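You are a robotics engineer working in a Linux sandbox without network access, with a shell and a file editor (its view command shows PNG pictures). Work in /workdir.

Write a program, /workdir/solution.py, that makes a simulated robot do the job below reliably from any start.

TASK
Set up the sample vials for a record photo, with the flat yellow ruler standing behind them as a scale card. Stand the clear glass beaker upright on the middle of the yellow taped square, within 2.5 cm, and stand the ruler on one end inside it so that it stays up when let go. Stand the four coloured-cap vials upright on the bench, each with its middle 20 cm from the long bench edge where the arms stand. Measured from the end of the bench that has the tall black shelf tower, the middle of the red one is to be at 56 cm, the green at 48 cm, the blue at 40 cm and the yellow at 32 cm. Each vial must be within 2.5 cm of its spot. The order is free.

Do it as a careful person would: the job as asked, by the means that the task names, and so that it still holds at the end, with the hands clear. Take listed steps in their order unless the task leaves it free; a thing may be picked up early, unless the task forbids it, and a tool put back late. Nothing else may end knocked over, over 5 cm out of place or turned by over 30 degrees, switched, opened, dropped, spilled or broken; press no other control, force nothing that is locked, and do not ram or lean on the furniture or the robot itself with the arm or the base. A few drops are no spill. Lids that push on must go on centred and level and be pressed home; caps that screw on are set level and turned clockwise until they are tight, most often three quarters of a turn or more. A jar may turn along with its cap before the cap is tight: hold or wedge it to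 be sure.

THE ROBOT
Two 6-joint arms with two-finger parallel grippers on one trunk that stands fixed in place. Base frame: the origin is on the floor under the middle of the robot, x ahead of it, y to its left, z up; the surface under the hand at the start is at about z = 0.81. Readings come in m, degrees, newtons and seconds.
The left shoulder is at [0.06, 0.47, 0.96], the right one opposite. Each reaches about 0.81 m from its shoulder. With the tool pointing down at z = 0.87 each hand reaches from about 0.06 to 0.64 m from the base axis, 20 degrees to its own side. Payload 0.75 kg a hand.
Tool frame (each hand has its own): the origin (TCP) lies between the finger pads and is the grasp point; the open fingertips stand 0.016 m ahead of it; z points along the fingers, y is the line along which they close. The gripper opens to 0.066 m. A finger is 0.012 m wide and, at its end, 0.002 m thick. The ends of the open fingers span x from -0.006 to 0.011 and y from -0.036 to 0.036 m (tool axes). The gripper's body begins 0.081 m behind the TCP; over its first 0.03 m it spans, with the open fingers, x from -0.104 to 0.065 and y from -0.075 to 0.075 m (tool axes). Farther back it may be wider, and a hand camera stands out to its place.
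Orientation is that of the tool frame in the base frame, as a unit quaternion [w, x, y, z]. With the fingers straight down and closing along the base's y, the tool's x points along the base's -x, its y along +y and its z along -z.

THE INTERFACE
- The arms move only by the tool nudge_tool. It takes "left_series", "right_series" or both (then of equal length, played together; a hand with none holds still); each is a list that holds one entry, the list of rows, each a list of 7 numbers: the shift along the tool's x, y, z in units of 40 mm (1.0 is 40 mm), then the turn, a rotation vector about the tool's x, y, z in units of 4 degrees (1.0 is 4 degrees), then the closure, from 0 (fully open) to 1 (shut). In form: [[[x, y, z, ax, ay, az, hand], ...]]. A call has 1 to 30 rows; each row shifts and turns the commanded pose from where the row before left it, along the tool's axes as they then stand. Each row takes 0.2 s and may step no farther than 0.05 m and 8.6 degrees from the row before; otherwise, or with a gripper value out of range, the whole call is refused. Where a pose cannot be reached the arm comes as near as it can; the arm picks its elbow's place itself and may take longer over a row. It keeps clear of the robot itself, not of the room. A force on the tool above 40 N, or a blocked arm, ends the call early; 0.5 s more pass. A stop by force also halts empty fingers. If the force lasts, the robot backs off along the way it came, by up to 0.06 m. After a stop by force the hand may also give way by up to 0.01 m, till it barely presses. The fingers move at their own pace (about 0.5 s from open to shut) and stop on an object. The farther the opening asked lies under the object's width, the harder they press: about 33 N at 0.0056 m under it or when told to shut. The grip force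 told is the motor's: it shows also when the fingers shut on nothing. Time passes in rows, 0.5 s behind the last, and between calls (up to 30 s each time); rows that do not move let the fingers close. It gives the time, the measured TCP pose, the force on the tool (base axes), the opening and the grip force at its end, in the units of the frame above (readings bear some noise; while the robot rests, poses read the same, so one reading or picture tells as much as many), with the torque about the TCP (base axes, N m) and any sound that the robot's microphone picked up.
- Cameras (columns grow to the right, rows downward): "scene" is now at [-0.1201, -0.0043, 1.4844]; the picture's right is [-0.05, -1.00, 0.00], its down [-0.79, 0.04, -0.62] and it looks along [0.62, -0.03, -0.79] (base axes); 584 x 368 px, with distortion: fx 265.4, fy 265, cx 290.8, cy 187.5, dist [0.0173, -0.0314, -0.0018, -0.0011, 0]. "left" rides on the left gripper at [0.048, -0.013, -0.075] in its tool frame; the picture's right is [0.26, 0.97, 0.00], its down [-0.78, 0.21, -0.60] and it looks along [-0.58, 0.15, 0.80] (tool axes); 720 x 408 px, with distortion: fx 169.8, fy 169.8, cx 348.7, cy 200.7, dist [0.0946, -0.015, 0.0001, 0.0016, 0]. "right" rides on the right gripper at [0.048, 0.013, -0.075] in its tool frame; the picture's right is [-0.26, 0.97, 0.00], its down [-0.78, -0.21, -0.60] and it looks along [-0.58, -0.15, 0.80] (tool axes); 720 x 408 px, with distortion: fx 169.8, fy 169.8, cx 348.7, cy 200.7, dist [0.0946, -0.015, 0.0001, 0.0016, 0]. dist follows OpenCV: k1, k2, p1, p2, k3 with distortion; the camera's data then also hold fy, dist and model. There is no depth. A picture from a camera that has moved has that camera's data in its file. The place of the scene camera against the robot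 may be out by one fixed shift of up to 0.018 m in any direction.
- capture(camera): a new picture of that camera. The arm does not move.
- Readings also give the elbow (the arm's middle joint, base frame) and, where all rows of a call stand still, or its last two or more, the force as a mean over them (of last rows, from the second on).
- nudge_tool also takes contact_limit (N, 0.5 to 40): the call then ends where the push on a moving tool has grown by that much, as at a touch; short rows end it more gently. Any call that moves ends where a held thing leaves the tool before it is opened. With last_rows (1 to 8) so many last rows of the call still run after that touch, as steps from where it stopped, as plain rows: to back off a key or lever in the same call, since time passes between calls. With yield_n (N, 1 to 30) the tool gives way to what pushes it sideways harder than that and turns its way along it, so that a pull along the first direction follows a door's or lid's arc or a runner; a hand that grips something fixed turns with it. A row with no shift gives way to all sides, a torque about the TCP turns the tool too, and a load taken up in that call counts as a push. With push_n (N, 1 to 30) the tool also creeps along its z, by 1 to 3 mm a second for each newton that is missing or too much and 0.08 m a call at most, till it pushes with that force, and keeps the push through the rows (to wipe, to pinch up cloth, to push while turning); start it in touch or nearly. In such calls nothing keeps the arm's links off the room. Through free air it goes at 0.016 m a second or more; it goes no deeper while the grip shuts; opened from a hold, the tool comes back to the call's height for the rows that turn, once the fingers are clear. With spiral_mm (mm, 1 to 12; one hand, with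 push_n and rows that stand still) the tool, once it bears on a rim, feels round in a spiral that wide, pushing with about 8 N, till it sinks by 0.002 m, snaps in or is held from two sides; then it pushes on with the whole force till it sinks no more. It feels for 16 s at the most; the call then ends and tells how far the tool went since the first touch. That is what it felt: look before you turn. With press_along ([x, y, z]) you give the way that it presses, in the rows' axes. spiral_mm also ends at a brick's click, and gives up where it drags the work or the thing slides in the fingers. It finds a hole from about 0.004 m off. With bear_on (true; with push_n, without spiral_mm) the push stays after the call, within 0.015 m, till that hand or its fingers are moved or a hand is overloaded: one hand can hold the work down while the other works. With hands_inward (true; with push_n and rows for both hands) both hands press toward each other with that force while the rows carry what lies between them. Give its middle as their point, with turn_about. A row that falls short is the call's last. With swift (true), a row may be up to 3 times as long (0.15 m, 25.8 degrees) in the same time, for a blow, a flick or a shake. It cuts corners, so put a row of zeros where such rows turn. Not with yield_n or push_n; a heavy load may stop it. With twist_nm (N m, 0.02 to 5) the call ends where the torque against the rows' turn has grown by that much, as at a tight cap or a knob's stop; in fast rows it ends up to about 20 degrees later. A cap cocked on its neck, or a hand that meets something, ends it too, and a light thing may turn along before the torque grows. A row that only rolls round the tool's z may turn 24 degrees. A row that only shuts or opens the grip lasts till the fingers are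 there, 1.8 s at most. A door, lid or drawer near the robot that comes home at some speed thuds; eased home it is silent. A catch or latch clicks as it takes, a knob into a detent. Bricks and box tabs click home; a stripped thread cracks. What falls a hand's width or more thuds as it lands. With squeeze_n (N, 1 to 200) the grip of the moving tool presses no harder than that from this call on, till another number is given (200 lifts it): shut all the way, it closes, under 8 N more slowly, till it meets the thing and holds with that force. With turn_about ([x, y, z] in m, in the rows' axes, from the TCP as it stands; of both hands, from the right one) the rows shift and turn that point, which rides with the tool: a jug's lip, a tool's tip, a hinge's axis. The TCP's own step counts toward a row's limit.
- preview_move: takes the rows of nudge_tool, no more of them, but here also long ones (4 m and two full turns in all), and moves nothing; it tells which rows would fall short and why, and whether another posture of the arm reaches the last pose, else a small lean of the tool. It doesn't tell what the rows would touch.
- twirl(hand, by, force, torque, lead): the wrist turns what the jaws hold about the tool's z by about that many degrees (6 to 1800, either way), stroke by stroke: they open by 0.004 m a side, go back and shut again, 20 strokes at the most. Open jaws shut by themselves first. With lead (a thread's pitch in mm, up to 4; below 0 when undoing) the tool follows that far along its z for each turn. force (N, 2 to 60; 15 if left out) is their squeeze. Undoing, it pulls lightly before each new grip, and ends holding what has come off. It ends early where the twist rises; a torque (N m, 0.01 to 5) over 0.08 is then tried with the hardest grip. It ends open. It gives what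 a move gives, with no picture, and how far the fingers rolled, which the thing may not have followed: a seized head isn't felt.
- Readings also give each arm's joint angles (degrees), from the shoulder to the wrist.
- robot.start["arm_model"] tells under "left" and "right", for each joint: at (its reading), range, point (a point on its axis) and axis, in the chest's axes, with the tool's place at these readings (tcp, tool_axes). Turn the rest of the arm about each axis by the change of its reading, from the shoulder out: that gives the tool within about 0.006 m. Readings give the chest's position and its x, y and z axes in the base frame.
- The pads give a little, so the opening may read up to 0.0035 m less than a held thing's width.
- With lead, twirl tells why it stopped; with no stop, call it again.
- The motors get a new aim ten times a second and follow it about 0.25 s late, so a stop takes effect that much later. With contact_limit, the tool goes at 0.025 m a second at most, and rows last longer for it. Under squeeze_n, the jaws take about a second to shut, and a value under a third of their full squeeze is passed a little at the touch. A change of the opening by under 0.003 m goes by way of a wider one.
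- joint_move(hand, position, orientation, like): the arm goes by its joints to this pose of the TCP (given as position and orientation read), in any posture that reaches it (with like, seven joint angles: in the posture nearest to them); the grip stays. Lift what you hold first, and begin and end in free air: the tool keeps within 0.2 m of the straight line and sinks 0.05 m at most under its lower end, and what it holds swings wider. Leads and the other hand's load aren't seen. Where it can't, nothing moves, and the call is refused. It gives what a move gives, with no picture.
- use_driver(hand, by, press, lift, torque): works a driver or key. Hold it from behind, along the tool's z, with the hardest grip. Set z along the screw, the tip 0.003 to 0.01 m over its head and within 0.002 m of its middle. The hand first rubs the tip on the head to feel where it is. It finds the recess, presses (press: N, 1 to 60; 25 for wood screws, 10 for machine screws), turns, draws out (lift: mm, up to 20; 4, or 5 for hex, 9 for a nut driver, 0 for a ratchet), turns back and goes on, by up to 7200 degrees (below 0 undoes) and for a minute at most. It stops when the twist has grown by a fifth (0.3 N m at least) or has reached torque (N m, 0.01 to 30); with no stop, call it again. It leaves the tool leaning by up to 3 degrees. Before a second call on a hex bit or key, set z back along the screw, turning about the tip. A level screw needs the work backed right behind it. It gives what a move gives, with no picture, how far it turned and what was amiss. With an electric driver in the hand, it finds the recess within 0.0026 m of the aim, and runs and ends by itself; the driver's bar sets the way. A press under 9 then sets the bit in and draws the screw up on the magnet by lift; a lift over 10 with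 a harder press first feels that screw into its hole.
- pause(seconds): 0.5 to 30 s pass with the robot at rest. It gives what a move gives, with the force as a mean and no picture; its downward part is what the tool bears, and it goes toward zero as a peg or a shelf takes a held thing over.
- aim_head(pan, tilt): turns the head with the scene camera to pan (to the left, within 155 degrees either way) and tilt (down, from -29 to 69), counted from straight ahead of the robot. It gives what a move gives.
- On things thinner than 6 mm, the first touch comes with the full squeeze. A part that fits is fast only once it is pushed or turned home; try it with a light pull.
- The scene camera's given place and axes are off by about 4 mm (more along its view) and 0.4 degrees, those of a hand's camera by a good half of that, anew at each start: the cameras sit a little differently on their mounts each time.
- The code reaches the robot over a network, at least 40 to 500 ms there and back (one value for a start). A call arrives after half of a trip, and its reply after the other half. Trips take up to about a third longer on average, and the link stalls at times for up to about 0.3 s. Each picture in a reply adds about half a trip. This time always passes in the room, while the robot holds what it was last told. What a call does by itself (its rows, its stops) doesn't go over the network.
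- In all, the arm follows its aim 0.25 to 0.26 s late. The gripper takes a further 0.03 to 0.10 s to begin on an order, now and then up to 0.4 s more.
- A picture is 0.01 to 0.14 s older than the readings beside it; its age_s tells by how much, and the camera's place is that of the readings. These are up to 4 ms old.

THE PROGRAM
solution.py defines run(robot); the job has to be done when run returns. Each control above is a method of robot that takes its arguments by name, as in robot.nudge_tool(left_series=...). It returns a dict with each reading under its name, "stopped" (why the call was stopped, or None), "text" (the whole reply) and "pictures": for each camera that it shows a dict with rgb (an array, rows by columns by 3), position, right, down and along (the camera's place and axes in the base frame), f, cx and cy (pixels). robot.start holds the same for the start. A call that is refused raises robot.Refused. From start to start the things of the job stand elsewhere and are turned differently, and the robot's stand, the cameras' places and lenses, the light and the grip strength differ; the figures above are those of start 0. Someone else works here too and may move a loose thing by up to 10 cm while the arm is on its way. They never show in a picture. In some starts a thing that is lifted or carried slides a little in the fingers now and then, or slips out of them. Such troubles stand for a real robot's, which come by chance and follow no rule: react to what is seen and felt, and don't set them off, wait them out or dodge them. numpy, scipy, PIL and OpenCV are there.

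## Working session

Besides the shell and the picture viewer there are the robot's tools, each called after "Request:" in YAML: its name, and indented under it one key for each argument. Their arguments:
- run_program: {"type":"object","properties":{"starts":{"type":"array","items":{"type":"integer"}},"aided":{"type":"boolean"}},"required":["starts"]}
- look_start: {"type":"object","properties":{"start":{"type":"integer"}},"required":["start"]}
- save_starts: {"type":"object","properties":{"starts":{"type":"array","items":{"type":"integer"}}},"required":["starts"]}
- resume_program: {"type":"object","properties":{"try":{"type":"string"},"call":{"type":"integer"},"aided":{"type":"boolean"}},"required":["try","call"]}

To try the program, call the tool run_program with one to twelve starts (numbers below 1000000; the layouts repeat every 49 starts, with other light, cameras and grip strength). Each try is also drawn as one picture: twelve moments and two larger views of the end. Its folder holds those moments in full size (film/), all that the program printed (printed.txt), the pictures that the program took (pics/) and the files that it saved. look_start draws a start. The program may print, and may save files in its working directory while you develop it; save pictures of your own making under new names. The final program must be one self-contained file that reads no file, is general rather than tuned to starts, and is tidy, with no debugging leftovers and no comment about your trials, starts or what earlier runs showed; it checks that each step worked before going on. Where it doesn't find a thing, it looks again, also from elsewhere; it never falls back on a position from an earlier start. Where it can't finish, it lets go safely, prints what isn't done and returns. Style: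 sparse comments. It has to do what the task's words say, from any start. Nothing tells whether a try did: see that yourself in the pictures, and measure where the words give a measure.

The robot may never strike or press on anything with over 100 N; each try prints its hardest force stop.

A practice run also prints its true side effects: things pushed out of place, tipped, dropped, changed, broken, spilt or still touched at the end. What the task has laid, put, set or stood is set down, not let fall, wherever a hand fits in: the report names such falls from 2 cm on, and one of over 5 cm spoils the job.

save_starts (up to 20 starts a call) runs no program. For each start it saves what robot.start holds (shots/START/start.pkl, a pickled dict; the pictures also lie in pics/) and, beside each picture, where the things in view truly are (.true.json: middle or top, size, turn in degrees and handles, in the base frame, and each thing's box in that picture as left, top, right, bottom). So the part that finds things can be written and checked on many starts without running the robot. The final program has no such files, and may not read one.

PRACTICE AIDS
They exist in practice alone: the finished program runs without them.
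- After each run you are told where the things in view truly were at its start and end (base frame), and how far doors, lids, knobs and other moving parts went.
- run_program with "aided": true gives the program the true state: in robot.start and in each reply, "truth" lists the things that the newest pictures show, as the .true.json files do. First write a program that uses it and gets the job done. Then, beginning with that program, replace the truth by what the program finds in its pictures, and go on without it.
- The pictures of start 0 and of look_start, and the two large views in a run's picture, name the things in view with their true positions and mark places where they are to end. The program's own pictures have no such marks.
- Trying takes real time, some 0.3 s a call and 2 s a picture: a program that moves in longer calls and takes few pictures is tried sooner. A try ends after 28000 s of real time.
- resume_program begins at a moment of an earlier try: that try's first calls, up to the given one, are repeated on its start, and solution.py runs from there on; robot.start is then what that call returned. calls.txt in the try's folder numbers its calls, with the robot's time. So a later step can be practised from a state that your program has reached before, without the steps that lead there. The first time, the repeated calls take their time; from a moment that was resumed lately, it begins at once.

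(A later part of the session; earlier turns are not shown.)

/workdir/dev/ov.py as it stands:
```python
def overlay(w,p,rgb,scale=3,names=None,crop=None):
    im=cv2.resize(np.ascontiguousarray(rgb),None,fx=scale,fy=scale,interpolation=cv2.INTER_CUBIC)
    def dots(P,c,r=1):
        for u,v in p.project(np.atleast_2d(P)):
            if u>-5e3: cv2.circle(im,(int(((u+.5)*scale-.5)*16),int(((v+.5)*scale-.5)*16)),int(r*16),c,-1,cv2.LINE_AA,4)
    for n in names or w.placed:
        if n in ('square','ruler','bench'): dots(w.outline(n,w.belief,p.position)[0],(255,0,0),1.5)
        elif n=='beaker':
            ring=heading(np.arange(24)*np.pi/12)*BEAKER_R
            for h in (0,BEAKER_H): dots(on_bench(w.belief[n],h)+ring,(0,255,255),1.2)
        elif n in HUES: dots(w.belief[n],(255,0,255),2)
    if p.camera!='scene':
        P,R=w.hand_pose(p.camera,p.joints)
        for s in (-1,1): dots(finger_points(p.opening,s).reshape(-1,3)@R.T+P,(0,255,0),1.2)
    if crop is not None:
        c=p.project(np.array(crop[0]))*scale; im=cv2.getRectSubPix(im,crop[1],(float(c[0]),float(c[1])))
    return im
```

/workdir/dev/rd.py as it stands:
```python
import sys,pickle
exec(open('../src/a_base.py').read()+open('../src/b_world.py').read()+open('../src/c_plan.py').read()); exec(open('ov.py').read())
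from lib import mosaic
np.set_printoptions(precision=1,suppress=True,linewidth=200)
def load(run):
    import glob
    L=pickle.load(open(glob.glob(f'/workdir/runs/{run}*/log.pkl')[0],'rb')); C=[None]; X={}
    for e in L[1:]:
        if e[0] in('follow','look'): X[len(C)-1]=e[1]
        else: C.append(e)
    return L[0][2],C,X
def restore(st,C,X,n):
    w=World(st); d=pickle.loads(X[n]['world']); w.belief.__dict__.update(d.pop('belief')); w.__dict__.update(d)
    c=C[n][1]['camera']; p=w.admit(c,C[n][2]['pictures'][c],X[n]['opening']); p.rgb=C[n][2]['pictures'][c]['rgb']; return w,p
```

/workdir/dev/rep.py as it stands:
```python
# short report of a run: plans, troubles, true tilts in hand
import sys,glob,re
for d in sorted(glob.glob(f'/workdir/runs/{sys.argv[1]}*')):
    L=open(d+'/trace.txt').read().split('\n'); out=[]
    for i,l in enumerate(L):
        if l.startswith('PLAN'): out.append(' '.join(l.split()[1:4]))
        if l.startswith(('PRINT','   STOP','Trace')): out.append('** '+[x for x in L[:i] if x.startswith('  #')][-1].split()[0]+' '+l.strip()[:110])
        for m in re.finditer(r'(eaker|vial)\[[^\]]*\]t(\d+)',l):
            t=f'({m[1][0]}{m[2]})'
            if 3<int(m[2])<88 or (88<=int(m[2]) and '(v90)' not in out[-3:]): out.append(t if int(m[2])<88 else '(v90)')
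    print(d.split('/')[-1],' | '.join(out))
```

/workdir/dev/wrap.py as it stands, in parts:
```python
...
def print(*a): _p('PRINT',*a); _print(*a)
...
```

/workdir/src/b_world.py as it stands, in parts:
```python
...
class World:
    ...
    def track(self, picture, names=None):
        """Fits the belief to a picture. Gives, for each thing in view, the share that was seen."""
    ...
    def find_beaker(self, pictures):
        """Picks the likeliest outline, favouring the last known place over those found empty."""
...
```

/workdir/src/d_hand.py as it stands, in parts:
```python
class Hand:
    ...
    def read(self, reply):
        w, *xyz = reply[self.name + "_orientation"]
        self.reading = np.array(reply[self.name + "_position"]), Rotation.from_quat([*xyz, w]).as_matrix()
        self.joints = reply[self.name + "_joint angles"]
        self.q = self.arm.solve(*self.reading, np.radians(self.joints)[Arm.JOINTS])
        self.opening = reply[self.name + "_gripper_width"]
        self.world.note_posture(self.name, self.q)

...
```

Request:
run_program:
  starts: [8,9,10,12,13,14,15,17,18,19]
  aided: true

```text
start 8: the program did not end by itself; ended at 10 s after 6 calls; force stops 0; side effects: none; picture: runs/014_start8/film.png
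truly, at the start (base frame, m): sample vial middle [0.442, 0.198, 0.833], turned 109.0 degrees; black bench top [0.588, 0.165, 0.81], turned -90.0 degrees; sample vial middle [0.51, 0.183, 0.833], turned 146.0 degrees; lab beaker middle [0.53, -0.124, 0.857], turned 125.0 degrees; yellow taped square top [0.542, -0.01, 0.81], turned -90.0 degrees; ruler middle [0.343, 0.055, 0.811], turned -94.0 degrees; sample vial middle [0.419, -0.266, 0.833], turned 178.0 degrees; sample vial middle [0.484, -0.238, 0.833], turned -86.0 degrees; microplate lid middle [0.606, 0.14, 0.823], turned -90.0 degrees; microplate middle [0.606, 0.14, 0.817], turned -90.0 degrees
truly, at the end (base frame, m): sample vial middle [0.442, 0.198, 0.833], turned 109.0 degrees; black bench top [0.588, 0.165, 0.81], turned -90.0 degrees; sample vial middle [0.51, 0.183, 0.833], turned 146.0 degrees; lab beaker middle [0.53, -0.124, 0.857], turned 125.0 degrees; yellow taped square top [0.542, -0.01, 0.81], turned -90.0 degrees; ruler middle [0.343, 0.055, 0.811], turned -94.0 degrees; sample vial middle [0.419, -0.266, 0.833], turned 178.0 degrees; sample vial middle [0.484, -0.238, 0.833], turned -86.0 degrees; microplate middle [0.614, 0.485, 0.817], turned -88.0 degrees; vial rack middle [0.619, 0.31, 0.824], turned -90.0 degrees

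start 9: the program ran to its end; ended at 329 s after 159 calls; force stops 0; side effects: none; picture: runs/014_start9/film.png
truly, at the start (base frame, m): sample vial middle [0.412, 0.223, 0.833], turned -15.0 degrees; black bench top [0.588, 0.165, 0.81], turned -90.0 degrees; sample vial middle [0.464, 0.208, 0.833], turned -66.0 degrees; lab beaker middle [0.493, -0.164, 0.857], turned 83.0 degrees; yellow taped square top [0.542, -0.01, 0.81], turned -90.0 degrees; ruler middle [0.341, -0.008, 0.811], turned -107.0 degrees; sample vial middle [0.402, -0.254, 0.833], turned -3.0 degrees; sample vial middle [0.485, -0.276, 0.833], turned -23.0 degrees; microplate lid middle [0.571, 0.14, 0.823], turned -90.0 degrees; microplate middle [0.571, 0.14, 0.817], turned -90.0 degrees
truly, at the end (base frame, m): sample vial middle [0.439, 0.107, 0.833], turned -24.0 degrees; black bench top [0.588, 0.165, 0.81], turned -90.0 degrees; sample vial middle [0.439, 0.029, 0.833], turned -106.0 degrees; lab beaker middle [0.542, -0.01, 0.857], turned 76.0 degrees; yellow taped square top [0.542, -0.01, 0.81], turned -90.0 degrees; ruler middle [0.591, 0.009, 0.951], turned -161.0 degrees; sample vial middle [0.436, -0.046, 0.833], turned 14.0 degrees; sample vial middle [0.437, -0.127, 0.833], turned -5.0 degrees; microplate middle [0.579, 0.485, 0.817], turned -88.0 degrees; vial rack middle [0.584, 0.31, 0.824], turned -90.0 degrees; twenty gram test weight middle [0.579, 0.626, 0.827], turned -90.0 degrees; fifty gram test weight middle [0.579, 0.657, 0.831], turned -90.0 degrees
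truly, parts that move: front clamp jaw slides from -1 (shut) to 3 (open) mm: -1.1 at the start, -1.1 to -1.1 on the way, -1.1 at the end; rear clamp jaw slides from -1 (shut) to 3 (open) mm: -1.1 at the start, -1.1 to -1.1 on the way, -1.1 at the end; clamp valve turns from 0 (shut) to 90 (open) degrees: 0 at the start, 0 to 0 on the way, 0 at the end; air pump switch turns from 0 (shut) to 90 (open) degrees: 0 at the start, 0 to 0 on the way, 0 at the end; emergency stop slides from 0 (shut) to 6 (open) mm: 0 at the start, 0 to 0 on the way, 0 at the end
everything is in place

start 10: the program ran to its end; ended at 327 s after 158 calls; force stops 0; side effects: none; picture: runs/014_start10/film.png
truly, at the start (base frame, m): sample vial middle [0.386, 0.19, 0.833], turned -63.0 degrees; black bench top [0.588, 0.165, 0.81], turned -90.0 degrees; sample vial middle [0.467, 0.155, 0.833], turned -49.0 degrees; lab beaker middle [0.553, -0.153, 0.857], turned -179.0 degrees; yellow taped square top [0.542, -0.01, 0.81], turned -90.0 degrees; ruler middle [0.321, 0.059, 0.811], turned 92.0 degrees; sample vial middle [0.367, -0.282, 0.833], turned -25.0 degrees; sample vial middle [0.434, -0.265, 0.833], turned 99.0 degrees; microplate lid middle [0.542, 0.104, 0.823], turned -90.0 degrees; microplate middle [0.542, 0.104, 0.817], turned -90.0 degrees; vial rack middle [0.555, 0.274, 0.824], turned -90.0 degrees
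truly, at the end (base frame, m): sample vial middle [0.439, 0.115, 0.833], turned -66.0 degrees; black bench top [0.588, 0.165, 0.81], turned -90.0 degrees; sample vial middle [0.436, 0.036, 0.833], turned -73.0 degrees; lab beaker middle [0.544, -0.01, 0.857], turned 180.0 degrees; yellow taped square top [0.542, -0.01, 0.81], turned -90.0 degrees; ruler middle [0.589, -0.035, 0.951], turned 151.0 degrees; sample vial middle [0.439, -0.044, 0.833], turned 28.0 degrees; sample vial middle [0.44, -0.125, 0.833], turned 114.0 degrees; microplate middle [0.55, 0.449, 0.817], turned -88.0 degrees; vial rack middle [0.555, 0.274, 0.824], turned -90.0 degrees; twenty gram test weight middle [0.55, 0.59, 0.827], turned -90.0 degrees; fifty gram test weight middle [0.55, 0.621, 0.831], turned -90.0 degrees; test weight stand middle [0.55, 0.624, 0.818], turned -90.0 degrees; hundred gram test weight middle [0.55, 0.656, 0.835], turned -90.0 degrees
truly, parts that move: front clamp jaw slides from -1 (shut) to 3 (open) mm: -1.1 at the start, -1.1 to -1.1 on the way, -1.1 at the end; rear clamp jaw slides from -1 (shut) to 3 (open) mm: -1.1 at the start, -1.1 to -1.1 on the way, -1.1 at the end; clamp valve turns from 0 (shut) to 90 (open) degrees: 0 at the start, 0 to 0 on the way, 0 at the end; air pump switch turns from 0 (shut) to 90 (open) degrees: 0 at the start, 0 to 0 on the way, 0 at the end; emergency stop slides from 0 (shut) to 6 (open) mm: 0 at the start, 0 to 0 on the way, 0 at the end
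everything is in place

start 12: the program did not end by itself; ended at 8 s after 6 calls; force stops 0; side effects: none; picture: runs/014_start12/film.png
truly, at the start (base frame, m): sample vial middle [0.338, 0.305, 0.833], turned -96.0 degrees; black bench top [0.588, 0.265, 0.81], turned -90.0 degrees; sample vial middle [0.392, 0.296, 0.833], turned 136.0 degrees; lab beaker middle [0.558, -0.062, 0.857], turned -148.0 degrees; yellow taped square top [0.542, 0.09, 0.81], turned -90.0 degrees; ruler middle [0.287, 0.063, 0.811], turned 106.0 degrees; sample vial middle [0.308, -0.119, 0.833], turned -151.0 degrees; sample vial middle [0.396, -0.133, 0.833], turned 160.0 degrees; microplate lid middle [0.504, 0.24, 0.823], turned -90.0 degrees; microplate middle [0.504, 0.24, 0.817], turned -90.0 degrees; vial rack middle [0.517, 0.41, 0.824], turned -90.0 degrees
truly, at the end (base frame, m): sample vial middle [0.338, 0.305, 0.833], turned -96.0 degrees; black bench top [0.588, 0.265, 0.81], turned -90.0 degrees; sample vial middle [0.392, 0.296, 0.833], turned 136.0 degrees; lab beaker middle [0.558, -0.062, 0.857], turned -148.0 degrees; yellow taped square top [0.542, 0.09, 0.81], turned -90.0 degrees; ruler middle [0.287, 0.063, 0.811], turned 106.0 degrees; sample vial middle [0.308, -0.119, 0.833], turned -151.0 degrees; sample vial middle [0.396, -0.133, 0.833], turned 160.0 degrees; vial rack middle [0.517, 0.41, 0.824], turned -90.0 degrees; microplate lid middle [0.504, 0.24, 0.823], turned -90.0 degrees; microplate middle [0.504, 0.24, 0.817], turned -90.0 degrees; microplate middle [0.512, 0.585, 0.817], turned -88.0 degrees

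start 13: the program did not end by itself; ended at 10 s after 6 calls; force stops 0; side effects: none; picture: runs/014_start13/film.png
truly, at the start (base frame, m): sample vial middle [0.399, 0.25, 0.833], turned -84.0 degrees; black bench top [0.588, 0.215, 0.81], turned -90.0 degrees; sample vial middle [0.486, 0.235, 0.833], turned -11.0 degrees; lab beaker middle [0.445, -0.049, 0.857], turned 77.0 degrees; yellow taped square top [0.542, 0.04, 0.81], turned -90.0 degrees; ruler middle [0.308, 0.091, 0.811], turned 91.0 degrees; sample vial middle [0.374, -0.178, 0.833], turned 78.0 degrees; sample vial middle [0.459, -0.174, 0.833], turned -51.0 degrees; microplate lid middle [0.58, 0.19, 0.823], turned -90.0 degrees; microplate middle [0.58, 0.19, 0.817], turned -90.0 degrees
truly, at the end (base frame, m): sample vial middle [0.399, 0.25, 0.833], turned -84.0 degrees; black bench top [0.588, 0.215, 0.81], turned -90.0 degrees; sample vial middle [0.486, 0.235, 0.833], turned -11.0 degrees; lab beaker middle [0.445, -0.049, 0.857], turned 77.0 degrees; yellow taped square top [0.542, 0.04, 0.81], turned -90.0 degrees; ruler middle [0.308, 0.091, 0.811], turned 91.0 degrees; sample vial middle [0.374, -0.178, 0.833], turned 78.0 degrees; sample vial middle [0.459, -0.174, 0.833], turned -51.0 degrees; vial rack middle [0.593, 0.36, 0.824], turned -90.0 degrees; microplate middle [0.588, 0.535, 0.817], turned -88.0 degrees; microplate lid middle [0.58, 0.19, 0.823], turned -90.0 degrees; microplate middle [0.58, 0.19, 0.817], turned -90.0 degrees

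start 14: the program ran to its end; ended at 947 s after 400 calls; force stops 0; side effects: ruler was dropped, not set down; picture: runs/014_start14/film.png
truly, at the start (base frame, m): sample vial middle [0.424, 0.185, 0.833], turned 17.0 degrees; black bench top [0.588, 0.165, 0.81], turned -90.0 degrees; sample vial middle [0.487, 0.149, 0.833], turned 153.0 degrees; lab beaker middle [0.601, -0.265, 0.857], turned 146.0 degrees; yellow taped square top [0.542, -0.01, 0.81], turned -90.0 degrees; ruler middle [0.328, 0.019, 0.811], turned -105.0 degrees; sample vial middle [0.385, -0.295, 0.833], turned 115.0 degrees; sample vial middle [0.458, -0.267, 0.833], turned -27.0 degrees; microplate lid middle [0.585, 0.14, 0.823], turned -90.0 degrees; microplate middle [0.585, 0.14, 0.817], turned -90.0 degrees
truly, at the end (base frame, m): sample vial middle [0.434, 0.115, 0.833], turned 12.0 degrees; black bench top [0.588, 0.165, 0.81], turned -90.0 degrees; sample vial middle [0.436, 0.035, 0.833], turned 141.0 degrees; lab beaker middle [0.546, -0.006, 0.857], turned 178.0 degrees; yellow taped square top [0.542, -0.01, 0.81], turned -90.0 degrees; ruler middle [0.622, -0.119, 0.811], turned -176.0 degrees; sample vial middle [0.44, -0.045, 0.833], turned 171.0 degrees; sample vial middle [0.436, -0.127, 0.833], turned -12.0 degrees; microplate middle [0.593, 0.485, 0.817], turned -88.0 degrees; vial rack middle [0.598, 0.31, 0.824], turned -90.0 degrees; twenty gram test weight middle [0.593, 0.626, 0.827], turned -90.0 degrees
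truly, parts that move: front clamp jaw slides from -1 (shut) to 3 (open) mm: -1.1 at the start, -1.1 to -1.1 on the way, -1.1 at the end; rear clamp jaw slides from -1 (shut) to 3 (open) mm: -1.1 at the start, -1.1 to -1.1 on the way, -1.1 at the end; clamp valve turns from 0 (shut) to 90 (open) degrees: 0 at the start, 0 to 0 on the way, 0 at the end; emergency stop slides from 0 (shut) to 6 (open) mm: 0 at the start, 0 to 0 on the way, 0 at the end; air pump switch turns from 0 (shut) to 90 (open) degrees: 0 at the start, 0 to 0 on the way, 0 at the end; shaker heat dial turns from -60 (shut) to 60 (open) degrees: -60 at the start, -60 to -60 on the way, -60 at the end
ruler: the right arm was stopped: stopped in row 8 (right hand): the held thing left the tool; the commanded pose is now the measured one
ruler: the right arm was stopped: stopped in row 12 (right hand): the held thing left the tool; the commanded pose is now the measured one
ruler: the right hand felt nothing beneath it
yellow: it is not where it was
yellow: it is not where it was
yellow: it is not where it was
yellow: it is not where it was
yellow: it is not where it was
yellow: it is not where it was
not in place: ruler, yellow vial

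start 15: the program ran to its end; ended at 320 s after 157 calls; force stops 0; side effects: none; picture: runs/014_start15/film.png
truly, at the start (base frame, m): sample vial middle [0.422, 0.242, 0.833], turned -51.0 degrees; black bench top [0.588, 0.215, 0.81], turned -90.0 degrees; sample vial middle [0.506, 0.238, 0.833], turned -100.0 degrees; lab beaker middle [0.512, -0.044, 0.857], turned -77.0 degrees; yellow taped square top [0.542, 0.04, 0.81], turned -90.0 degrees; ruler middle [0.34, 0.04, 0.811], turned -90.0 degrees; sample vial middle [0.387, -0.225, 0.833], turned 85.0 degrees; sample vial middle [0.471, -0.248, 0.833], turned -39.0 degrees; microplate lid middle [0.592, 0.19, 0.823], turned -90.0 degrees; microplate middle [0.592, 0.19, 0.817], turned -90.0 degrees
truly, at the end (base frame, m): sample vial middle [0.436, 0.165, 0.833], turned -57.0 degrees; black bench top [0.588, 0.215, 0.81], turned -90.0 degrees; sample vial middle [0.435, 0.086, 0.833], turned -118.0 degrees; lab beaker middle [0.546, 0.039, 0.857], turned -63.0 degrees; yellow taped square top [0.542, 0.04, 0.81], turned -90.0 degrees; ruler middle [0.595, 0.023, 0.952], turned -16.0 degrees; sample vial middle [0.438, 0.006, 0.833], turned 124.0 degrees; sample vial middle [0.436, -0.073, 0.833], turned -8.0 degrees; vial rack middle [0.605, 0.36, 0.824], turned -90.0 degrees; microplate middle [0.6, 0.535, 0.817], turned -88.0 degrees; microplate lid middle [0.592, 0.19, 0.823], turned -90.0 degrees; microplate middle [0.592, 0.19, 0.817], turned -90.0 degrees
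truly, parts that move: front clamp jaw slides from -1 (shut) to 3 (open) mm: -1.1 at the start, -1.1 to -1.1 on the way, -1.1 at the end; rear clamp jaw slides from -1 (shut) to 3 (open) mm: -1.1 at the start, -1.1 to -1.1 on the way, -1.1 at the end; clamp valve turns from 0 (shut) to 90 (open) degrees: 0 at the start, 0 to 0 on the way, 0 at the end; emergency stop slides from 0 (shut) to 6 (open) mm: 0 at the start, 0 to 0 on the way, 0 at the end; air pump switch turns from 0 (shut) to 90 (open) degrees: 0 at the start, 0 to 0 on the way, 0 at the end
everything is in place

start 17: the program ran to its end; ended at 357 s after 160 calls; force stops 0; side effects: none; picture: runs/014_start17/film.png
truly, at the start (base frame, m): sample vial middle [0.339, 0.297, 0.833], turned 32.0 degrees; black bench top [0.588, 0.215, 0.81], turned -90.0 degrees; sample vial middle [0.413, 0.265, 0.833], turned 156.0 degrees; lab beaker middle [0.629, -0.122, 0.857], turned 159.0 degrees; yellow taped square top [0.542, 0.04, 0.81], turned -90.0 degrees; ruler middle [0.288, 0.083, 0.811], turned 82.0 degrees; sample vial middle [0.341, -0.191, 0.833], turned 56.0 degrees; sample vial middle [0.382, -0.192, 0.833], turned -135.0 degrees; microplate lid middle [0.513, 0.19, 0.823], turned -90.0 degrees; microplate middle [0.513, 0.19, 0.817], turned -90.0 degrees; vial rack middle [0.526, 0.36, 0.824], turned -90.0 degrees
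truly, at the end (base frame, m): sample vial middle [0.436, 0.166, 0.833], turned 25.0 degrees; black bench top [0.588, 0.215, 0.81], turned -90.0 degrees; sample vial middle [0.437, 0.088, 0.833], turned 141.0 degrees; lab beaker middle [0.546, 0.042, 0.857], turned 177.0 degrees; yellow taped square top [0.542, 0.04, 0.81], turned -90.0 degrees; ruler middle [0.593, 0.028, 0.952], turned 164.0 degrees; sample vial middle [0.437, 0.005, 0.833], turned 87.0 degrees; sample vial middle [0.438, -0.073, 0.833], turned -125.0 degrees; vial rack middle [0.526, 0.36, 0.824], turned -90.0 degrees; microplate middle [0.521, 0.535, 0.817], turned -88.0 degrees; microplate lid middle [0.513, 0.19, 0.823], turned -90.0 degrees; microplate middle [0.513, 0.19, 0.817], turned -90.0 degrees; test weight stand middle [0.521, 0.71, 0.818], turned -90.0 degrees
truly, parts that move: front clamp jaw slides from -1 (shut) to 3 (open) mm: -1.1 at the start, -1.1 to -1.1 on the way, -1.1 at the end; rear clamp jaw slides from -1 (shut) to 3 (open) mm: -1.1 at the start, -1.1 to -1.1 on the way, -1.1 at the end; clamp valve turns from 0 (shut) to 90 (open) degrees: 0 at the start, 0 to 0 on the way, 0 at the end; air pump switch turns from 0 (shut) to 90 (open) degrees: 0 at the start, 0 to 0 on the way, 0 at the end; emergency stop slides from 0 (shut) to 6 (open) mm: 0 at the start, 0 to 0 on the way, 0 at the end
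everything is in place

start 18: the program ran to its end; ended at 403 s after 157 calls; force stops 0; side effects: none; picture: runs/014_start18/film.png
truly, at the start (base frame, m): sample vial middle [0.362, 0.244, 0.833], turned -164.0 degrees; black bench top [0.588, 0.165, 0.81], turned -90.0 degrees; sample vial middle [0.42, 0.219, 0.833], turned -121.0 degrees; lab beaker middle [0.633, -0.205, 0.857], turned 176.0 degrees; yellow taped square top [0.542, -0.01, 0.81], turned -90.0 degrees; ruler middle [0.279, 0.044, 0.811], turned -87.0 degrees; sample vial middle [0.343, -0.259, 0.833], turned 29.0 degrees; sample vial middle [0.387, -0.253, 0.833], turned -54.0 degrees; microplate lid middle [0.521, 0.14, 0.823], turned -90.0 degrees; microplate middle [0.521, 0.14, 0.817], turned -90.0 degrees
truly, at the end (base frame, m): sample vial middle [0.436, 0.111, 0.833], turned 176.0 degrees; black bench top [0.588, 0.165, 0.81], turned -90.0 degrees; sample vial middle [0.435, 0.033, 0.833], turned -159.0 degrees; lab beaker middle [0.543, -0.006, 0.857], turned -166.0 degrees; yellow taped square top [0.542, -0.01, 0.81], turned -90.0 degrees; ruler middle [0.593, -0.019, 0.95], turned -15.0 degrees; sample vial middle [0.434, -0.044, 0.833], turned 64.0 degrees; sample vial middle [0.435, -0.124, 0.833], turned -33.0 degrees; microplate middle [0.529, 0.485, 0.817], turned -88.0 degrees; vial rack middle [0.534, 0.31, 0.824], turned -90.0 degrees; twenty gram test weight middle [0.529, 0.626, 0.827], turned -90.0 degrees; fifty gram test weight middle [0.529, 0.657, 0.831], turned -90.0 degrees; test weight stand middle [0.529, 0.66, 0.818], turned -90.0 degrees; microplate lid middle [0.521, 0.14, 0.823], turned -90.0 degrees; microplate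 middle [0.521, 0.14, 0.817], turned -90.0 degrees
truly, parts that move: front clamp jaw slides from -1 (shut) to 3 (open) mm: -1.1 at the start, -1.1 to -1.1 on the way, -1.1 at the end; rear clamp jaw slides from -1 (shut) to 3 (open) mm: -1.1 at the start, -1.1 to -1.1 on the way, -1.1 at the end; clamp valve turns from 0 (shut) to 90 (open) degrees: 0 at the start, 0 to 0 on the way, 0 at the end; air pump switch turns from 0 (shut) to 90 (open) degrees: 0 at the start, 0 to 0 on the way, 0 at the end; emergency stop slides from 0 (shut) to 6 (open) mm: 0 at the start, 0 to 0 on the way, 0 at the end
everything is in place

start 19: the program ran to its end; ended at 444 s after 197 calls; force stops 0; side effects: none; picture: runs/014_start19/film.png
truly, at the start (base frame, m): sample vial middle [0.409, 0.28, 0.833], turned -90.0 degrees; black bench top [0.588, 0.215, 0.81], turned -90.0 degrees; sample vial middle [0.491, 0.235, 0.833], turned -41.0 degrees; lab beaker middle [0.56, -0.146, 0.857], turned 158.0 degrees; yellow taped square top [0.542, 0.04, 0.81], turned -90.0 degrees; ruler middle [0.312, 0.077, 0.811], turned 62.0 degrees; sample vial middle [0.387, -0.199, 0.833], turned -71.0 degrees; sample vial middle [0.463, -0.22, 0.833], turned 125.0 degrees; microplate lid middle [0.581, 0.19, 0.823], turned -90.0 degrees; microplate middle [0.581, 0.19, 0.817], turned -90.0 degrees; vial rack middle [0.594, 0.36, 0.824], turned -90.0 degrees
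truly, at the end (base frame, m): sample vial middle [0.436, 0.164, 0.833], turned -113.0 degrees; black bench top [0.588, 0.215, 0.81], turned -90.0 degrees; sample vial middle [0.434, 0.086, 0.833], turned -58.0 degrees; lab beaker middle [0.545, 0.038, 0.857], turned 160.0 degrees; yellow taped square top [0.542, 0.04, 0.81], turned -90.0 degrees; ruler middle [0.592, 0.024, 0.951], turned 163.0 degrees; sample vial middle [0.436, 0.009, 0.833], turned -36.0 degrees; sample vial middle [0.434, -0.071, 0.833], turned 142.0 degrees; vial rack middle [0.594, 0.36, 0.824], turned -90.0 degrees; microplate middle [0.589, 0.535, 0.817], turned -88.0 degrees; microplate lid middle [0.581, 0.19, 0.823], turned -90.0 degrees; microplate middle [0.581, 0.19, 0.817], turned -90.0 degrees
truly, parts that move: front clamp jaw slides from -1 (shut) to 3 (open) mm: -1.1 at the start, -1.1 to -1.1 on the way, -1.1 at the end; rear clamp jaw slides from -1 (shut) to 3 (open) mm: -1.1 at the start, -1.1 to -1.1 on the way, -1.1 at the end; clamp valve turns from 0 (shut) to 90 (open) degrees: 0 at the start, 0 to 0 on the way, 0 at the end; air pump switch turns from 0 (shut) to 90 (open) degrees: 0 at the start, 0 to 0 on the way, 0 at the end; emergency stop slides from 0 (shut) to 6 (open) mm: 0 at the start, 0 to 0 on the way, 0 at the end
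beaker: it is not where it was
everything is in place
```

```bash
cd /workdir/dev; python3 rep.py 014
```

```text
014_start10 be:r c4.2 t50 | ru:l c2.4 t8 | bl:r c0.3 t28 | ye:r c0.0 t20 | gr:l c0.1 t28 | re:l c0.0 t20 | NONE | ** #158 PRINT everything is in place
014_start12 
014_start13 
014_start14 be:r c4.1 t50 | (e6) | (e7) | be:r c5.6 t56 | ru:r c3.0 t16 | ** #68 STOP time_s: 161.7 | ** #68 PRINT ruler: the right arm was stopped: stopped in row 8 (right hand): the held thing left the tool; the comma | ru:r c3.0 t16 | ** #88 STOP time_s: 208.3 | ** #88 PRINT ruler: the right arm was stopped: stopped in row 12 (right hand): the held thing left the tool; the comm | ru:r c3.0 t16 | ** #122 PRINT ruler: the right hand felt nothing beneath it | ** #122 STOP time_s: 292.6 | bl:r c0.3 t28 | ye:r c0.0 t20 | gr:l c0.1 t28 | re:l c0.0 t20 | NONE | NONE | ye:r c5.7 t20 | ** #251 PRINT yellow: it is not where it was | ye:r c2.1 t34 | ** #261 PRINT yellow: it is not where it was | NONE | NONE | ye:r c6.1 t20 | ** #297 PRINT yellow: it is not where it was | NONE | NONE | ye:r c5.6 t20 | ** #333 PRINT yellow: it is not where it was | ye:r c2.1 t34 | ** #343 PRINT yellow: it is not where it was | ye:r c2.1 t34 | ** #353 PRINT yellow: it is not where it was | NONE | NONE | NONE | NONE | ** #400 PRINT not in place: ruler, yellow vial
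014_start15 be:l c5.8 t56 | (e4) | ru:l c1.3 t8 | bl:r c0.6 t35 | ye:r c0.0 t20 | gr:l c0.0 t20 | re:l c0.0 t20 | NONE | ** #157 PRINT everything is in place
014_start17 be:r c7.4 t56 | ru:l c1.1 t8 | bl:r c0.6 t35 | ye:r c0.0 t20 | gr:l c0.0 t20 | re:l c0.1 t10 | NONE | ** #160 PRINT everything is in place
014_start18 be:r c3.6 t50 | (e4) | (e5) | ru:l c2.3 t8 | bl:r c0.2 t20 | ye:r c0.1 t20 | gr:l c0.3 t28 | re:l c0.1 t20 | NONE | ** #157 PRINT everything is in place
014_start19 be:r c7.1 t56 | (e9) | (e9) | be:l c2.8 t43 | ** #39 PRINT beaker: it is not where it was | be:l c2.6 t43 | ru:l c1.4 t8 | bl:r c0.6 t35 | ye:r c0.0 t20 | gr:l c0.0 t20 | re:l c0.0 t20 | NONE | ** #197 PRINT everything is in place
014_start8 
014_start9 be:r c3.7 t50 | ru:r c2.0 t8 | bl:r c0.1 t20 | ye:r c0.0 t20 | gr:l c0.2 t28 | re:l c0.0 t20 | NONE | ** #159 PRINT everything is in place
```

```bash
cd /workdir/runs; for s in 8 12 13; do echo == $s; ls 014_start$s | tr '\n' ' '; cat 014_start$s/printed.txt | tail -20; cat 014_start$s/trace.txt; cat 014_start$s/calls.txt | cut -c1-150; done; free -m; nproc
```

```text
== 8
calls.txt film film.png ov004_scene.jpg ov005_right.jpg ov006_left.jpg pics printed.txt solution.py trace.txt       T 
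  #4 see scene sq1.0 ru1.0 re1.0 ye1.0 gr1.0 bl1.0
      T 
  #5 see right sq1.0 ru1.0 re1.0 ye1.0 bl1.0
      T 
  #6 see left sq1.0 ru1.0 re1.0 ye1.0 gr1.0 bl1.0
  #4 see scene sq1.0 ru1.0 be1.0 re1.0 ye1.0 gr1.0 bl1.0
  #5 see right sq1.0 ru1.0 be1.0 re1.0 ye1.0 bl1.0
  #6 see left sq1.0 ru1.0 be0.6 re1.0 ye1.0 gr1.0 bl1.0
1 1.8 s aim_head
2 4.5 s joint_move
3 7.2 s joint_move
4 7.6 s capture
5 9.1 s capture
6 10.0 s capture
== 12
calls.txt film film.png ov004_scene.jpg ov005_right.jpg ov006_left.jpg pics printed.txt solution.py trace.txt       T 
  #4 see scene sq1.0 ru1.0 re1.0 ye1.0 gr1.0 bl1.0
      T 
  #5 see right sq1.0 ru1.0 re1.0 ye1.0 gr1.0 bl1.0
      T 
  #6 see left sq1.0 ru1.0 re1.0 ye1.0 gr1.0 bl1.0
  #4 see scene sq1.0 ru1.0 be1.0 re1.0 ye1.0 gr1.0 bl1.0
  #5 see right sq1.0 ru1.0 be0.9 re1.0 ye1.0 gr1.0 bl1.0
  #6 see left sq1.0 ru1.0 be0.6 re1.0 ye1.0 gr1.0 bl1.0
1 1.6 s aim_head
2 3.8 s joint_move
3 6.3 s joint_move
4 6.4 s capture
5 7.5 s capture
6 8.0 s capture
== 13
calls.txt film film.png ov004_scene.jpg ov005_right.jpg ov006_left.jpg pics printed.txt solution.py trace.txt       T 
  #4 see scene sq1.0 ru1.0 re1.0 ye1.0 gr1.0 bl1.0
      T 
  #5 see right sq1.0 ru1.0 re1.0 ye1.0 gr1.0 bl1.0
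      T 
  #6 see left sq1.0 ru1.0 re1.0 gr1.0 bl1.0
  #4 see scene sq1.0 ru1.0 be1.0 re1.0 ye1.0 gr1.0 bl1.0
  #5 see right sq1.0 ru1.0 be1.0 re1.0 ye1.0 gr1.0 bl1.0
  #6 see left sq1.0 ru1.0 be0.7 re1.0 gr1.0 bl1.0
1 1.9 s aim_head
2 4.5 s joint_move
3 7.0 s joint_move
4 7.3 s capture
5 8.6 s capture
6 9.3 s capture
               total        used        free      shared  buff/cache   available
Mem:            3984         321        3333          13         553        3663
Swap:              0           0           0
2
```

```bash
cd /workdir/dev; awk '/PLAN ru/{f=1} /PLAN bl/{f=0} f' ../runs/014_start14/trace.txt | grep -v "^      T $" | grep -v "see \(scene\|left\) " | cut -c1-210
```

```text
PLAN ru:r c3.0 t16 y14 r506 ins23/26
  #59 r to [330.   0. 912.] err [2.  1.3 1.4] rot 0.3 F [-1. -1. -3.] w 65.8 (0.03,)
  #60 see right sq1.0 ru1.0 be0.5 re1.0 gr1.0
  #61 r jaws 0.056 -> 55.9 0.1 [330.8   1.3 917.8]
  #62 r to [332.  13. 882.] err [ 1.2 -1.1  2.2] rot 0.5 F [ -5. -10.  -5.] w 55.9 (0.015,)
  #63 see right sq1.0 ru1.0 be0.5 re1.0 gr1.0
  #64 r to [332.  14. 872.] err [-0.   0.8  2.1] rot 0.4 F [-1. -2. -2.] w 55.9 (0.008, 0.7)
  #65 r to [332.  14. 839.] err [ 0.1  0.2 -0.9] rot 0.1 F [-4. -7. -3.] w 55.9 (0.008,)
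  #66 see right sq0.9 ru1.0 be0.3 re1.0 gr1.0
  #67 r to [333.  15. 821.] err [ 0.8  1.3 11.3] rot 0.4 F [-4. -7.  3.] w 55.9 (0.005, 0.0)
  #68 r jaws 0.0 -> 32.9 23.9 [333.3  15.7 832.5]
   STOP time_s: 161.7
left_position: [0.2998, 0.411, 1.0708]
left_orientation: [0.333, 0.356, 0.863, -0.134]
left_contact_force: [0.1, 0.0, -0.3]
left_ft_torque: [-0.03, 0.01, 0.02]
left_gripper_width: 0.066
left_finger_force: 0.0
left_joint angles: [-13.5, -40.9, 0.0, 132.2, 37.8, 68.2, -66.4]
left_elbow: [-0.0879, 0.4329, 1.2256]
right_position: [0.3292, 0.0252, 0.8732]
right_orientation: [0.132, -0.615
PRINT ruler: the right arm was stopped: stopped in row 8 (right hand): the held thing left the tool; the commanded pose is now the measured one
  #70 r jaws 0.056 -> 56.0 0.0 [333.9  17.3 877.5]
  #71 r to [329.   0. 935.] err [1.1 1.6 8.9] rot 1.2 F [-2. -1. -3.] w 56.0 (0.008,)
  #72 r to [ 300. -410. 1070.] err [-1.7 -1.6 -1.8] rot 1.0 F [ 5. -3. -0.] w 56.0 (0.03,)
  #74 r jaws 0.066 -> 66.2 0.0 [ 297.8 -409.9 1068.8]
  #76 see right sq1.0 ru1.0 be0.9 re1.0 ye1.0 bl1.0
  #76 see right ru1.0
SURVEY t=174 bea[554.  -7.] ben[ 236. -445.] blu[ 388. -297.] gre[495. 147.] red[432. 183.] rul[337.  16. 811.] squ[549. -13.] yel[ 462. -269.] ruler [73.4  0.   0. ] benchyaw -0.6
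PLAN ru:r c3.0 t16 y13 r505 ins23/26
  #78 r to [332.  -1. 912.] err [-0.3  0.9  0.7] rot 0.5 F [-3. -6. -5.] w 66.2 (0.03,)
  #79 see right sq1.0 ru1.0 be0.5 re1.0 gr1.0
  #80 r jaws 0.056 -> 56.0 0.1 [330.9   0.4 915.9]
  #81 r to [334.  12. 882.] err [-0.5 -0.2 -2.1] rot 0.4 F [ 4.  6. -1.] w 56.0 (0.015,)
  #82 see right sq0.9 ru1.0 be0.5 re1.0 gr1.0
  #83 r to [335.  13. 872.] err [0.8 1.5 0.5] rot 0.2 F [ 7. 10.  2.] w 56.0 (0.008, 0.7)
  #84 r to [335.  13. 839.] err [-0.3 -0.2 -0.2] rot 0.1 F [ 1.  1. -1.] w 56.0 (0.008,)
  #85 see right sq0.9 ru1.0 be0.3 re1.0 gr1.0
  #86 r to [335.  13. 837.] err [0.5 1.2 0.5] rot 0.3 F [ 3.  3. -2.] w 56.0 (0.008, 0.7)
  #87 r to [335.  13. 821.] err [-0.1  1.2 11.2] rot 0.4 F [ 3.  5. 12.] w 55.0 (0.005, 0.0)
  #88 r jaws 0.0 -> 33.1 24.0 [335.3  15.2 831.9]
   STOP time_s: 208.3
left_position: [0.2998, 0.411, 1.0709]
left_orientation: [0.333, 0.357, 0.862, -0.135]
left_contact_force: [-0.2, -0.4, -0.3]
left_ft_torque: [0.03, 0.0, 0.0]
left_gripper_width: 0.066
left_finger_force: 0.0
left_joint angles: [-13.5, -40.9, 0.0, 132.2, 37.8, 68.2, -66.4]
left_elbow: [-0.09, 0.4349, 1.227]
right_position: [0.3296, 0.0244, 0.8807]
right_orientation: [0.13, -0.608, 0.7
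PRINT ruler: the right arm was stopped: stopped in row 12 (right hand): the held thing left the tool; the commanded pose is now the measured one
  #90 r jaws 0.056 -> 56.1 0.0 [334.   16.1 885. ]
  #91 r to [329.  -0. 943.] err [-0.7  2.3 10. ] rot 1.4 F [ 4.  7. -1.] w 56.1 (0.008,)
  #92 r to [ 300. -410. 1070.] err [-0.2 -1.8 -2.1] rot 1.4 F [ 7. -2.  1.] w 56.1 (0.03,)
  #94 r jaws 0.066 -> 66.1 0.1 [ 299.6 -409.7 1067.2]
  #96 see right sq1.0 ru1.0 be0.9 re1.0 ye1.0 bl1.0
  #96 see right ru1.0
SURVEY t=221 bea[553.  -7.] ben[ 236. -445.] blu[ 388. -297.] gre[495. 147.] red[432. 183.] rul[338.  14. 811.] squ[549. -13.] yel[ 461. -269.] ruler [72.9  0.   0. ] benchyaw -0.6
PLAN ru:r c3.0 t16 y13 r504 ins23/26
  #98 r to [333.  -3. 912.] err [-0.2  1.3  1.7] rot 0.3 F [0. 1. 0.] w 66.1 (0.03,)
  #99 see right sq1.0 ru1.0 be0.5 re1.0 gr1.0
  #100 r jaws 0.056 -> 56.1 0.1 [331.5  -0.9 915.6]
  #101 r to [336.  11. 882.] err [-0.2 -0.7 -0.3] rot 0.1 F [ -7. -12.  -3.] w 56.1 (0.015,)
  #102 see right sq0.9 ru1.0 be0.5 re1.0 gr1.0
  #103 r to [336.  11. 872.] err [-0.4  0.5  0.7] rot 0.1 F [2. 3. 1.] w 56.1 (0.008, 0.7)
  #104 r to [336.  11. 839.] err [-2.4  2.6  0.5] rot 0.3 F [2. 5. 0.] w 56.1 (0.008,)
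  #105 see right sq0.9 ru1.0 be0.3 re1.0 gr1.0
  #106 r to [337.  12. 837.] err [-3.5  1.  -0.1] rot 0.3 F [-4. -5. -0.] w 56.1 (0.008, 0.7)
  #107 r to [337.  12. 837.] err [-0.2  1.3  0.3] rot 0.3 F [-2. -2. -2.] w 56.1 (0.008, 0.7)
  #108 r to [337.  12. 821.] err [ 0.3  0.8 11.4] rot 0.6 F [-2. -2. 14.] w 55.4 (0.005, 0.0)
  #109 r jaws 0.0 -> 33.2 23.9 [337.9  13.3 832. ]
  #110 r to [338.  13. 887.] err [ 0.4  0.8 -4.7] rot 0.3 F [ 8. 13.  0.] w 32.9 (0.008,)
  #111 r to [ 497.  -31. 1086.] err [-1.3  2.5 -4.3] rot 0.8 F [ 2.  4. -1.] w 32.9 (0.018,)
      T ruler[ 510  -15 1071]t77
  #112 see right ru1.0
      T ruler[ 510  -15 1071]t77
  #114 r to [ 559.   -2. 1093.] err [ 0.4 -0.6  0.1] rot 0.4 F [-4. -5. -2.] w 32.9 (0.012,)
      T ruler[ 576    9 1083]t78
  #115 see right ru1.0
      T ruler[ 576    9 1083]t78
  #117 r to [ 558.   -2. 1089.] err [ 0.3 -0.2 -3.2] rot 0.8 F [ 1. -3. -2.] w 32.9 (0.012,)
  #118 r to [561.  -1. 987.] err [-0.3 -0.5 -2. ] rot 0.3 F [-7. -8.  0.] w 32.9 (0.008,)
  #119 r to [561.  -1. 961.] err [-0.5 -1.2 -3.1] rot 0.4 F [ 2.  1. -1.] w 32.9 (0.005, 0.0)
  #120 r to [561.  -1. 957.] err [ 0.  -0.7 -0.8] rot 0.3 F [-6. -7. -0.] w 32.9 (0.005, 0.0)
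  #121 r to [561.  -1. 953.] err [ 0.9 -0.5  0.7] rot 0.3 F [ 1. -1. -0.] w 32.9 (0.005, 0.0)
  #122 r to [561.  -1. 949.] err [ 0.7 -0.2  0.7] rot 0.2 F [-2. -3.  0.] w 32.9 (0.005, 0.0)
PRINT ruler: the right hand felt nothing beneath it
   STOP time_s: 292.6
left_position: [0.2997, 0.411, 1.0709]
left_orientation: [0.334, 0.357, 0.862, -0.135]
left_contact_force: [0.2, 0.0, 0.1]
left_ft_torque: [-0.02, 0.02, 0.0]
left_gripper_width: 0.066
left_finger_force: 0.1
left_joint angles: [-13.6, -40.9, 0.0, 132.2, 37.8, 68.2, -66.5]
left_elbow: [-0.09, 0.4349, 1.227]
right_position: [0.5507, 0.0109, 1.0634]
right_orientation: [0.715, -0.162, 0.6
  #124 r jaws 0.056 -> 55.4 0.0 [ 558.8   -1.3 1071.3]
  #125 r to [ 503.  -22. 1067.] err [ 0.3 -1.8  6.4] rot 0.9 F [ 3.  4. -1.] w 55.4 (0.008,)
  #126 r to [ 300. -410. 1070.] err [-1.  -3.5  3.1] rot 1.4 F [-5. -1.  1.] w 55.4 (0.03,)
  #128 r jaws 0.066 -> 65.8 0.1 [ 298.  -410.6 1069.4]
      T ruler[ 622 -119  811]t180
      T ruler[ 622 -119  811]t180
  #130 see right sq1.0 ru1.0 be1.0 re1.0 ye1.0 bl1.0
      T ruler[ 622 -119  811]t180
  #130 see right ru1.0
SURVEY t=306 bea[553.  -7.] ben[ 236. -444.] blu[ 387. -297.] gre[495. 147.] red[432. 184.] rul[ 628. -123.  812.] squ[548. -13.] yel[ 461. -269.] ruler [ 3.5 -0.   0. ] benchyaw -0.7
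```

```bash
cd /workdir/dev; dmesg 2>/dev/null | tail -3; cat > t3.py <<'E'
exec(open('rd.py').read()); import resource,time
st,C,X=load('014_start9')
V=[restore(st,C,X,n)[1] for n in (7,8,9)]; w=restore(st,C,X,9)[0]
r=lambda:resource.getrusage(0).ru_maxrss//1024
print(r()); t=time.time(); w.track(V[0]); print('track',r(),time.time()-t); t=time.time(); w.find_beaker(V); print('beaker',r(),time.time()-t)
E
python3 t3.py; cat > t1.py <<'E'
exec(open('rd.py').read())
st,C,X=load(sys.argv[1]); h=sys.argv[2]
for n in range(int(sys.argv[3]),int(sys.argv[4])+1):
    name,k,o=C[n]
    if name=='capture': continue
    print(n,(np.array(o[h+'_position'])*1e3).round(1),'w%.1f'%(o[h+'_gripper_width']*1e3),o[h+'_finger_force'],'F',o[h+'_contact_force'],[(t['name'][:5],t['centre'],t['yaw'],t['tilt'],t['foot_top_z']) for t in o.get('truth') or [] if t['name'] in sys.argv[5:]])
E
python3 t1.py 014_start14 right 65 70 ruler; python3 t1.py 014_start14 right 86 90 ruler;  python3 t1.py 014_start14 right 107 125 ruler
```

```text
235
track 235 0.15567469596862793
beaker 783 3.706369161605835
65 [328.2  22.8 834.3] w55.9 0.0 F [-4.3, -7.2, -3.4] [('ruler', [0.328, 0.019, 0.811], -105.0, 0, [0.81, 0.813])]
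67 [329.2  24.6 828.1] w55.9 0.0 F [-4.5, -7.4, 2.8] [('ruler', [0.328, 0.019, 0.811], -105.0, 0, [0.81, 0.813])]
68 [329.   24.4 828.5] w32.9 23.9 F [1.8, 2.0, -0.6] [('ruler', [0.331, 0.018, 0.812], -105.0, 0, [0.81, 0.813])]
69 [329.2  25.2 873.2] w0.2 18.7 F [-0.6, -0.2, 4.0] [('ruler', [0.33, 0.017, 0.811], -106.0, 0, [0.81, 0.813])]
70 [329.8  26.1 874. ] w56.0 0.0 F [5.1, 10.6, -4.2] [('ruler', [0.33, 0.017, 0.811], -106.0, 0, [0.81, 0.813])]
86 [331.2  23.1 833.1] w56.0 0.1 F [3.1, 3.0, -1.9] [('ruler', [0.33, 0.017, 0.811], -106.0, 0, [0.81, 0.813])]
87 [330.6  23.1 827.9] w55.0 0.0 F [2.8, 4.8, 11.5] [('ruler', [0.33, 0.017, 0.811], -106.0, 0, [0.81, 0.813])]
88 [330.8  23.6 827.9] w33.1 24.0 F [1.2, 1.9, -1.2] [('ruler', [0.332, 0.017, 0.812], -106.0, 0, [0.81, 0.813])]
89 [329.6  24.4 880.7] w0.0 17.5 F [0.4, 1.3, -1.0] [('ruler', [0.332, 0.015, 0.811], -106.0, 0, [0.81, 0.813])]
90 [329.8  24.8 881.5] w56.1 0.0 F [7.8, 12.5, -3.5] [('ruler', [0.332, 0.015, 0.811], -106.0, 0, [0.81, 0.813])]
107 [332.   21.2 832.8] w56.1 0.1 F [-1.9, -2.4, -1.9] [('ruler', [0.332, 0.015, 0.811], -106.0, 0, [0.81, 0.813])]
108 [332.5  20.7 827.9] w55.4 0.0 F [-2.0, -2.5, 14.3] [('ruler', [0.332, 0.015, 0.811], -106.0, 0, [0.81, 0.813])]
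109 [333.5  21.7 827.9] w33.2 23.9 F [2.5, 5.7, -0.5] [('ruler', [0.334, 0.014, 0.812], -107.0, 0, [0.81, 0.813])]
110 [334.2  22.8 878.6] w32.9 24.0 F [7.9, 12.8, 0.1] [('ruler', [0.335, 0.014, 0.862], -107.0, 0, [0.86, 0.864])]
111 [ 485.2  -15.1 1073.6] w32.9 24.1 F [2.0, 3.9, -0.9] [('ruler', [0.51, -0.015, 1.071], -159.0, 77, [0.918, 1.224])]
114 [ 550.5   10.2 1086.4] w32.9 24.3 F [-4.5, -5.0, -1.6] [('ruler', [0.576, 0.009, 1.083], -155.0, 78, [0.93, 1.236])]
117 [ 550.2   10.1 1080.7] w32.9 23.9 F [1.4, -2.7, -1.7] [('ruler', [0.576, 0.008, 1.077], -156.0, 78, [0.924, 1.231])]
118 [552.3  10.6 978.2] w32.9 23.8 F [-6.6, -8.3, 0.2] [('ruler', [0.577, 0.009, 0.975], -156.0, 74, [0.824, 1.125])]
119 [552.    9.8 950.7] w32.9 23.8 F [1.9, 1.0, -1.0] [('ruler', [0.581, 0.011, 0.959], -157.0, 67, [0.814, 1.103])]
120 [552.5  10.3 949. ] w32.9 23.4 F [-5.7, -6.8, -0.1] [('ruler', [0.582, 0.012, 0.957], -157.0, 66, [0.814, 1.1])]
121 [553.4  10.5 946.4] w32.9 23.8 F [1.2, -1.0, -0.3] [('ruler', [0.584, 0.012, 0.956], -157.0, 65, [0.814, 1.098])]
122 [553.2  10.8 942.4] w32.9 23.8 F [-1.9, -2.9, 0.3] [('ruler', [0.585, 0.014, 0.955], -158.0, 64, [0.814, 1.097])]
123 [ 550.7   10.9 1063.4] w0.1 19.4 F [2.0, 3.0, 2.0] [('ruler', [0.622, -0.119, 0.813], -176.0, 179, [0.811, 0.815])]
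124 [ 550.    12.  1065.1] w55.4 0.0 F [9.7, 14.2, -3.6] [('ruler', [0.622, -0.119, 0.811], -176.0, 180, [0.81, 0.813])]
125 [ 494.6  -11.6 1066.7] w55.4 0.0 F [3.0, 4.1, -0.6] [('ruler', [0.622, -0.119, 0.811], -176.0, 180, [0.81, 0.813])]
```

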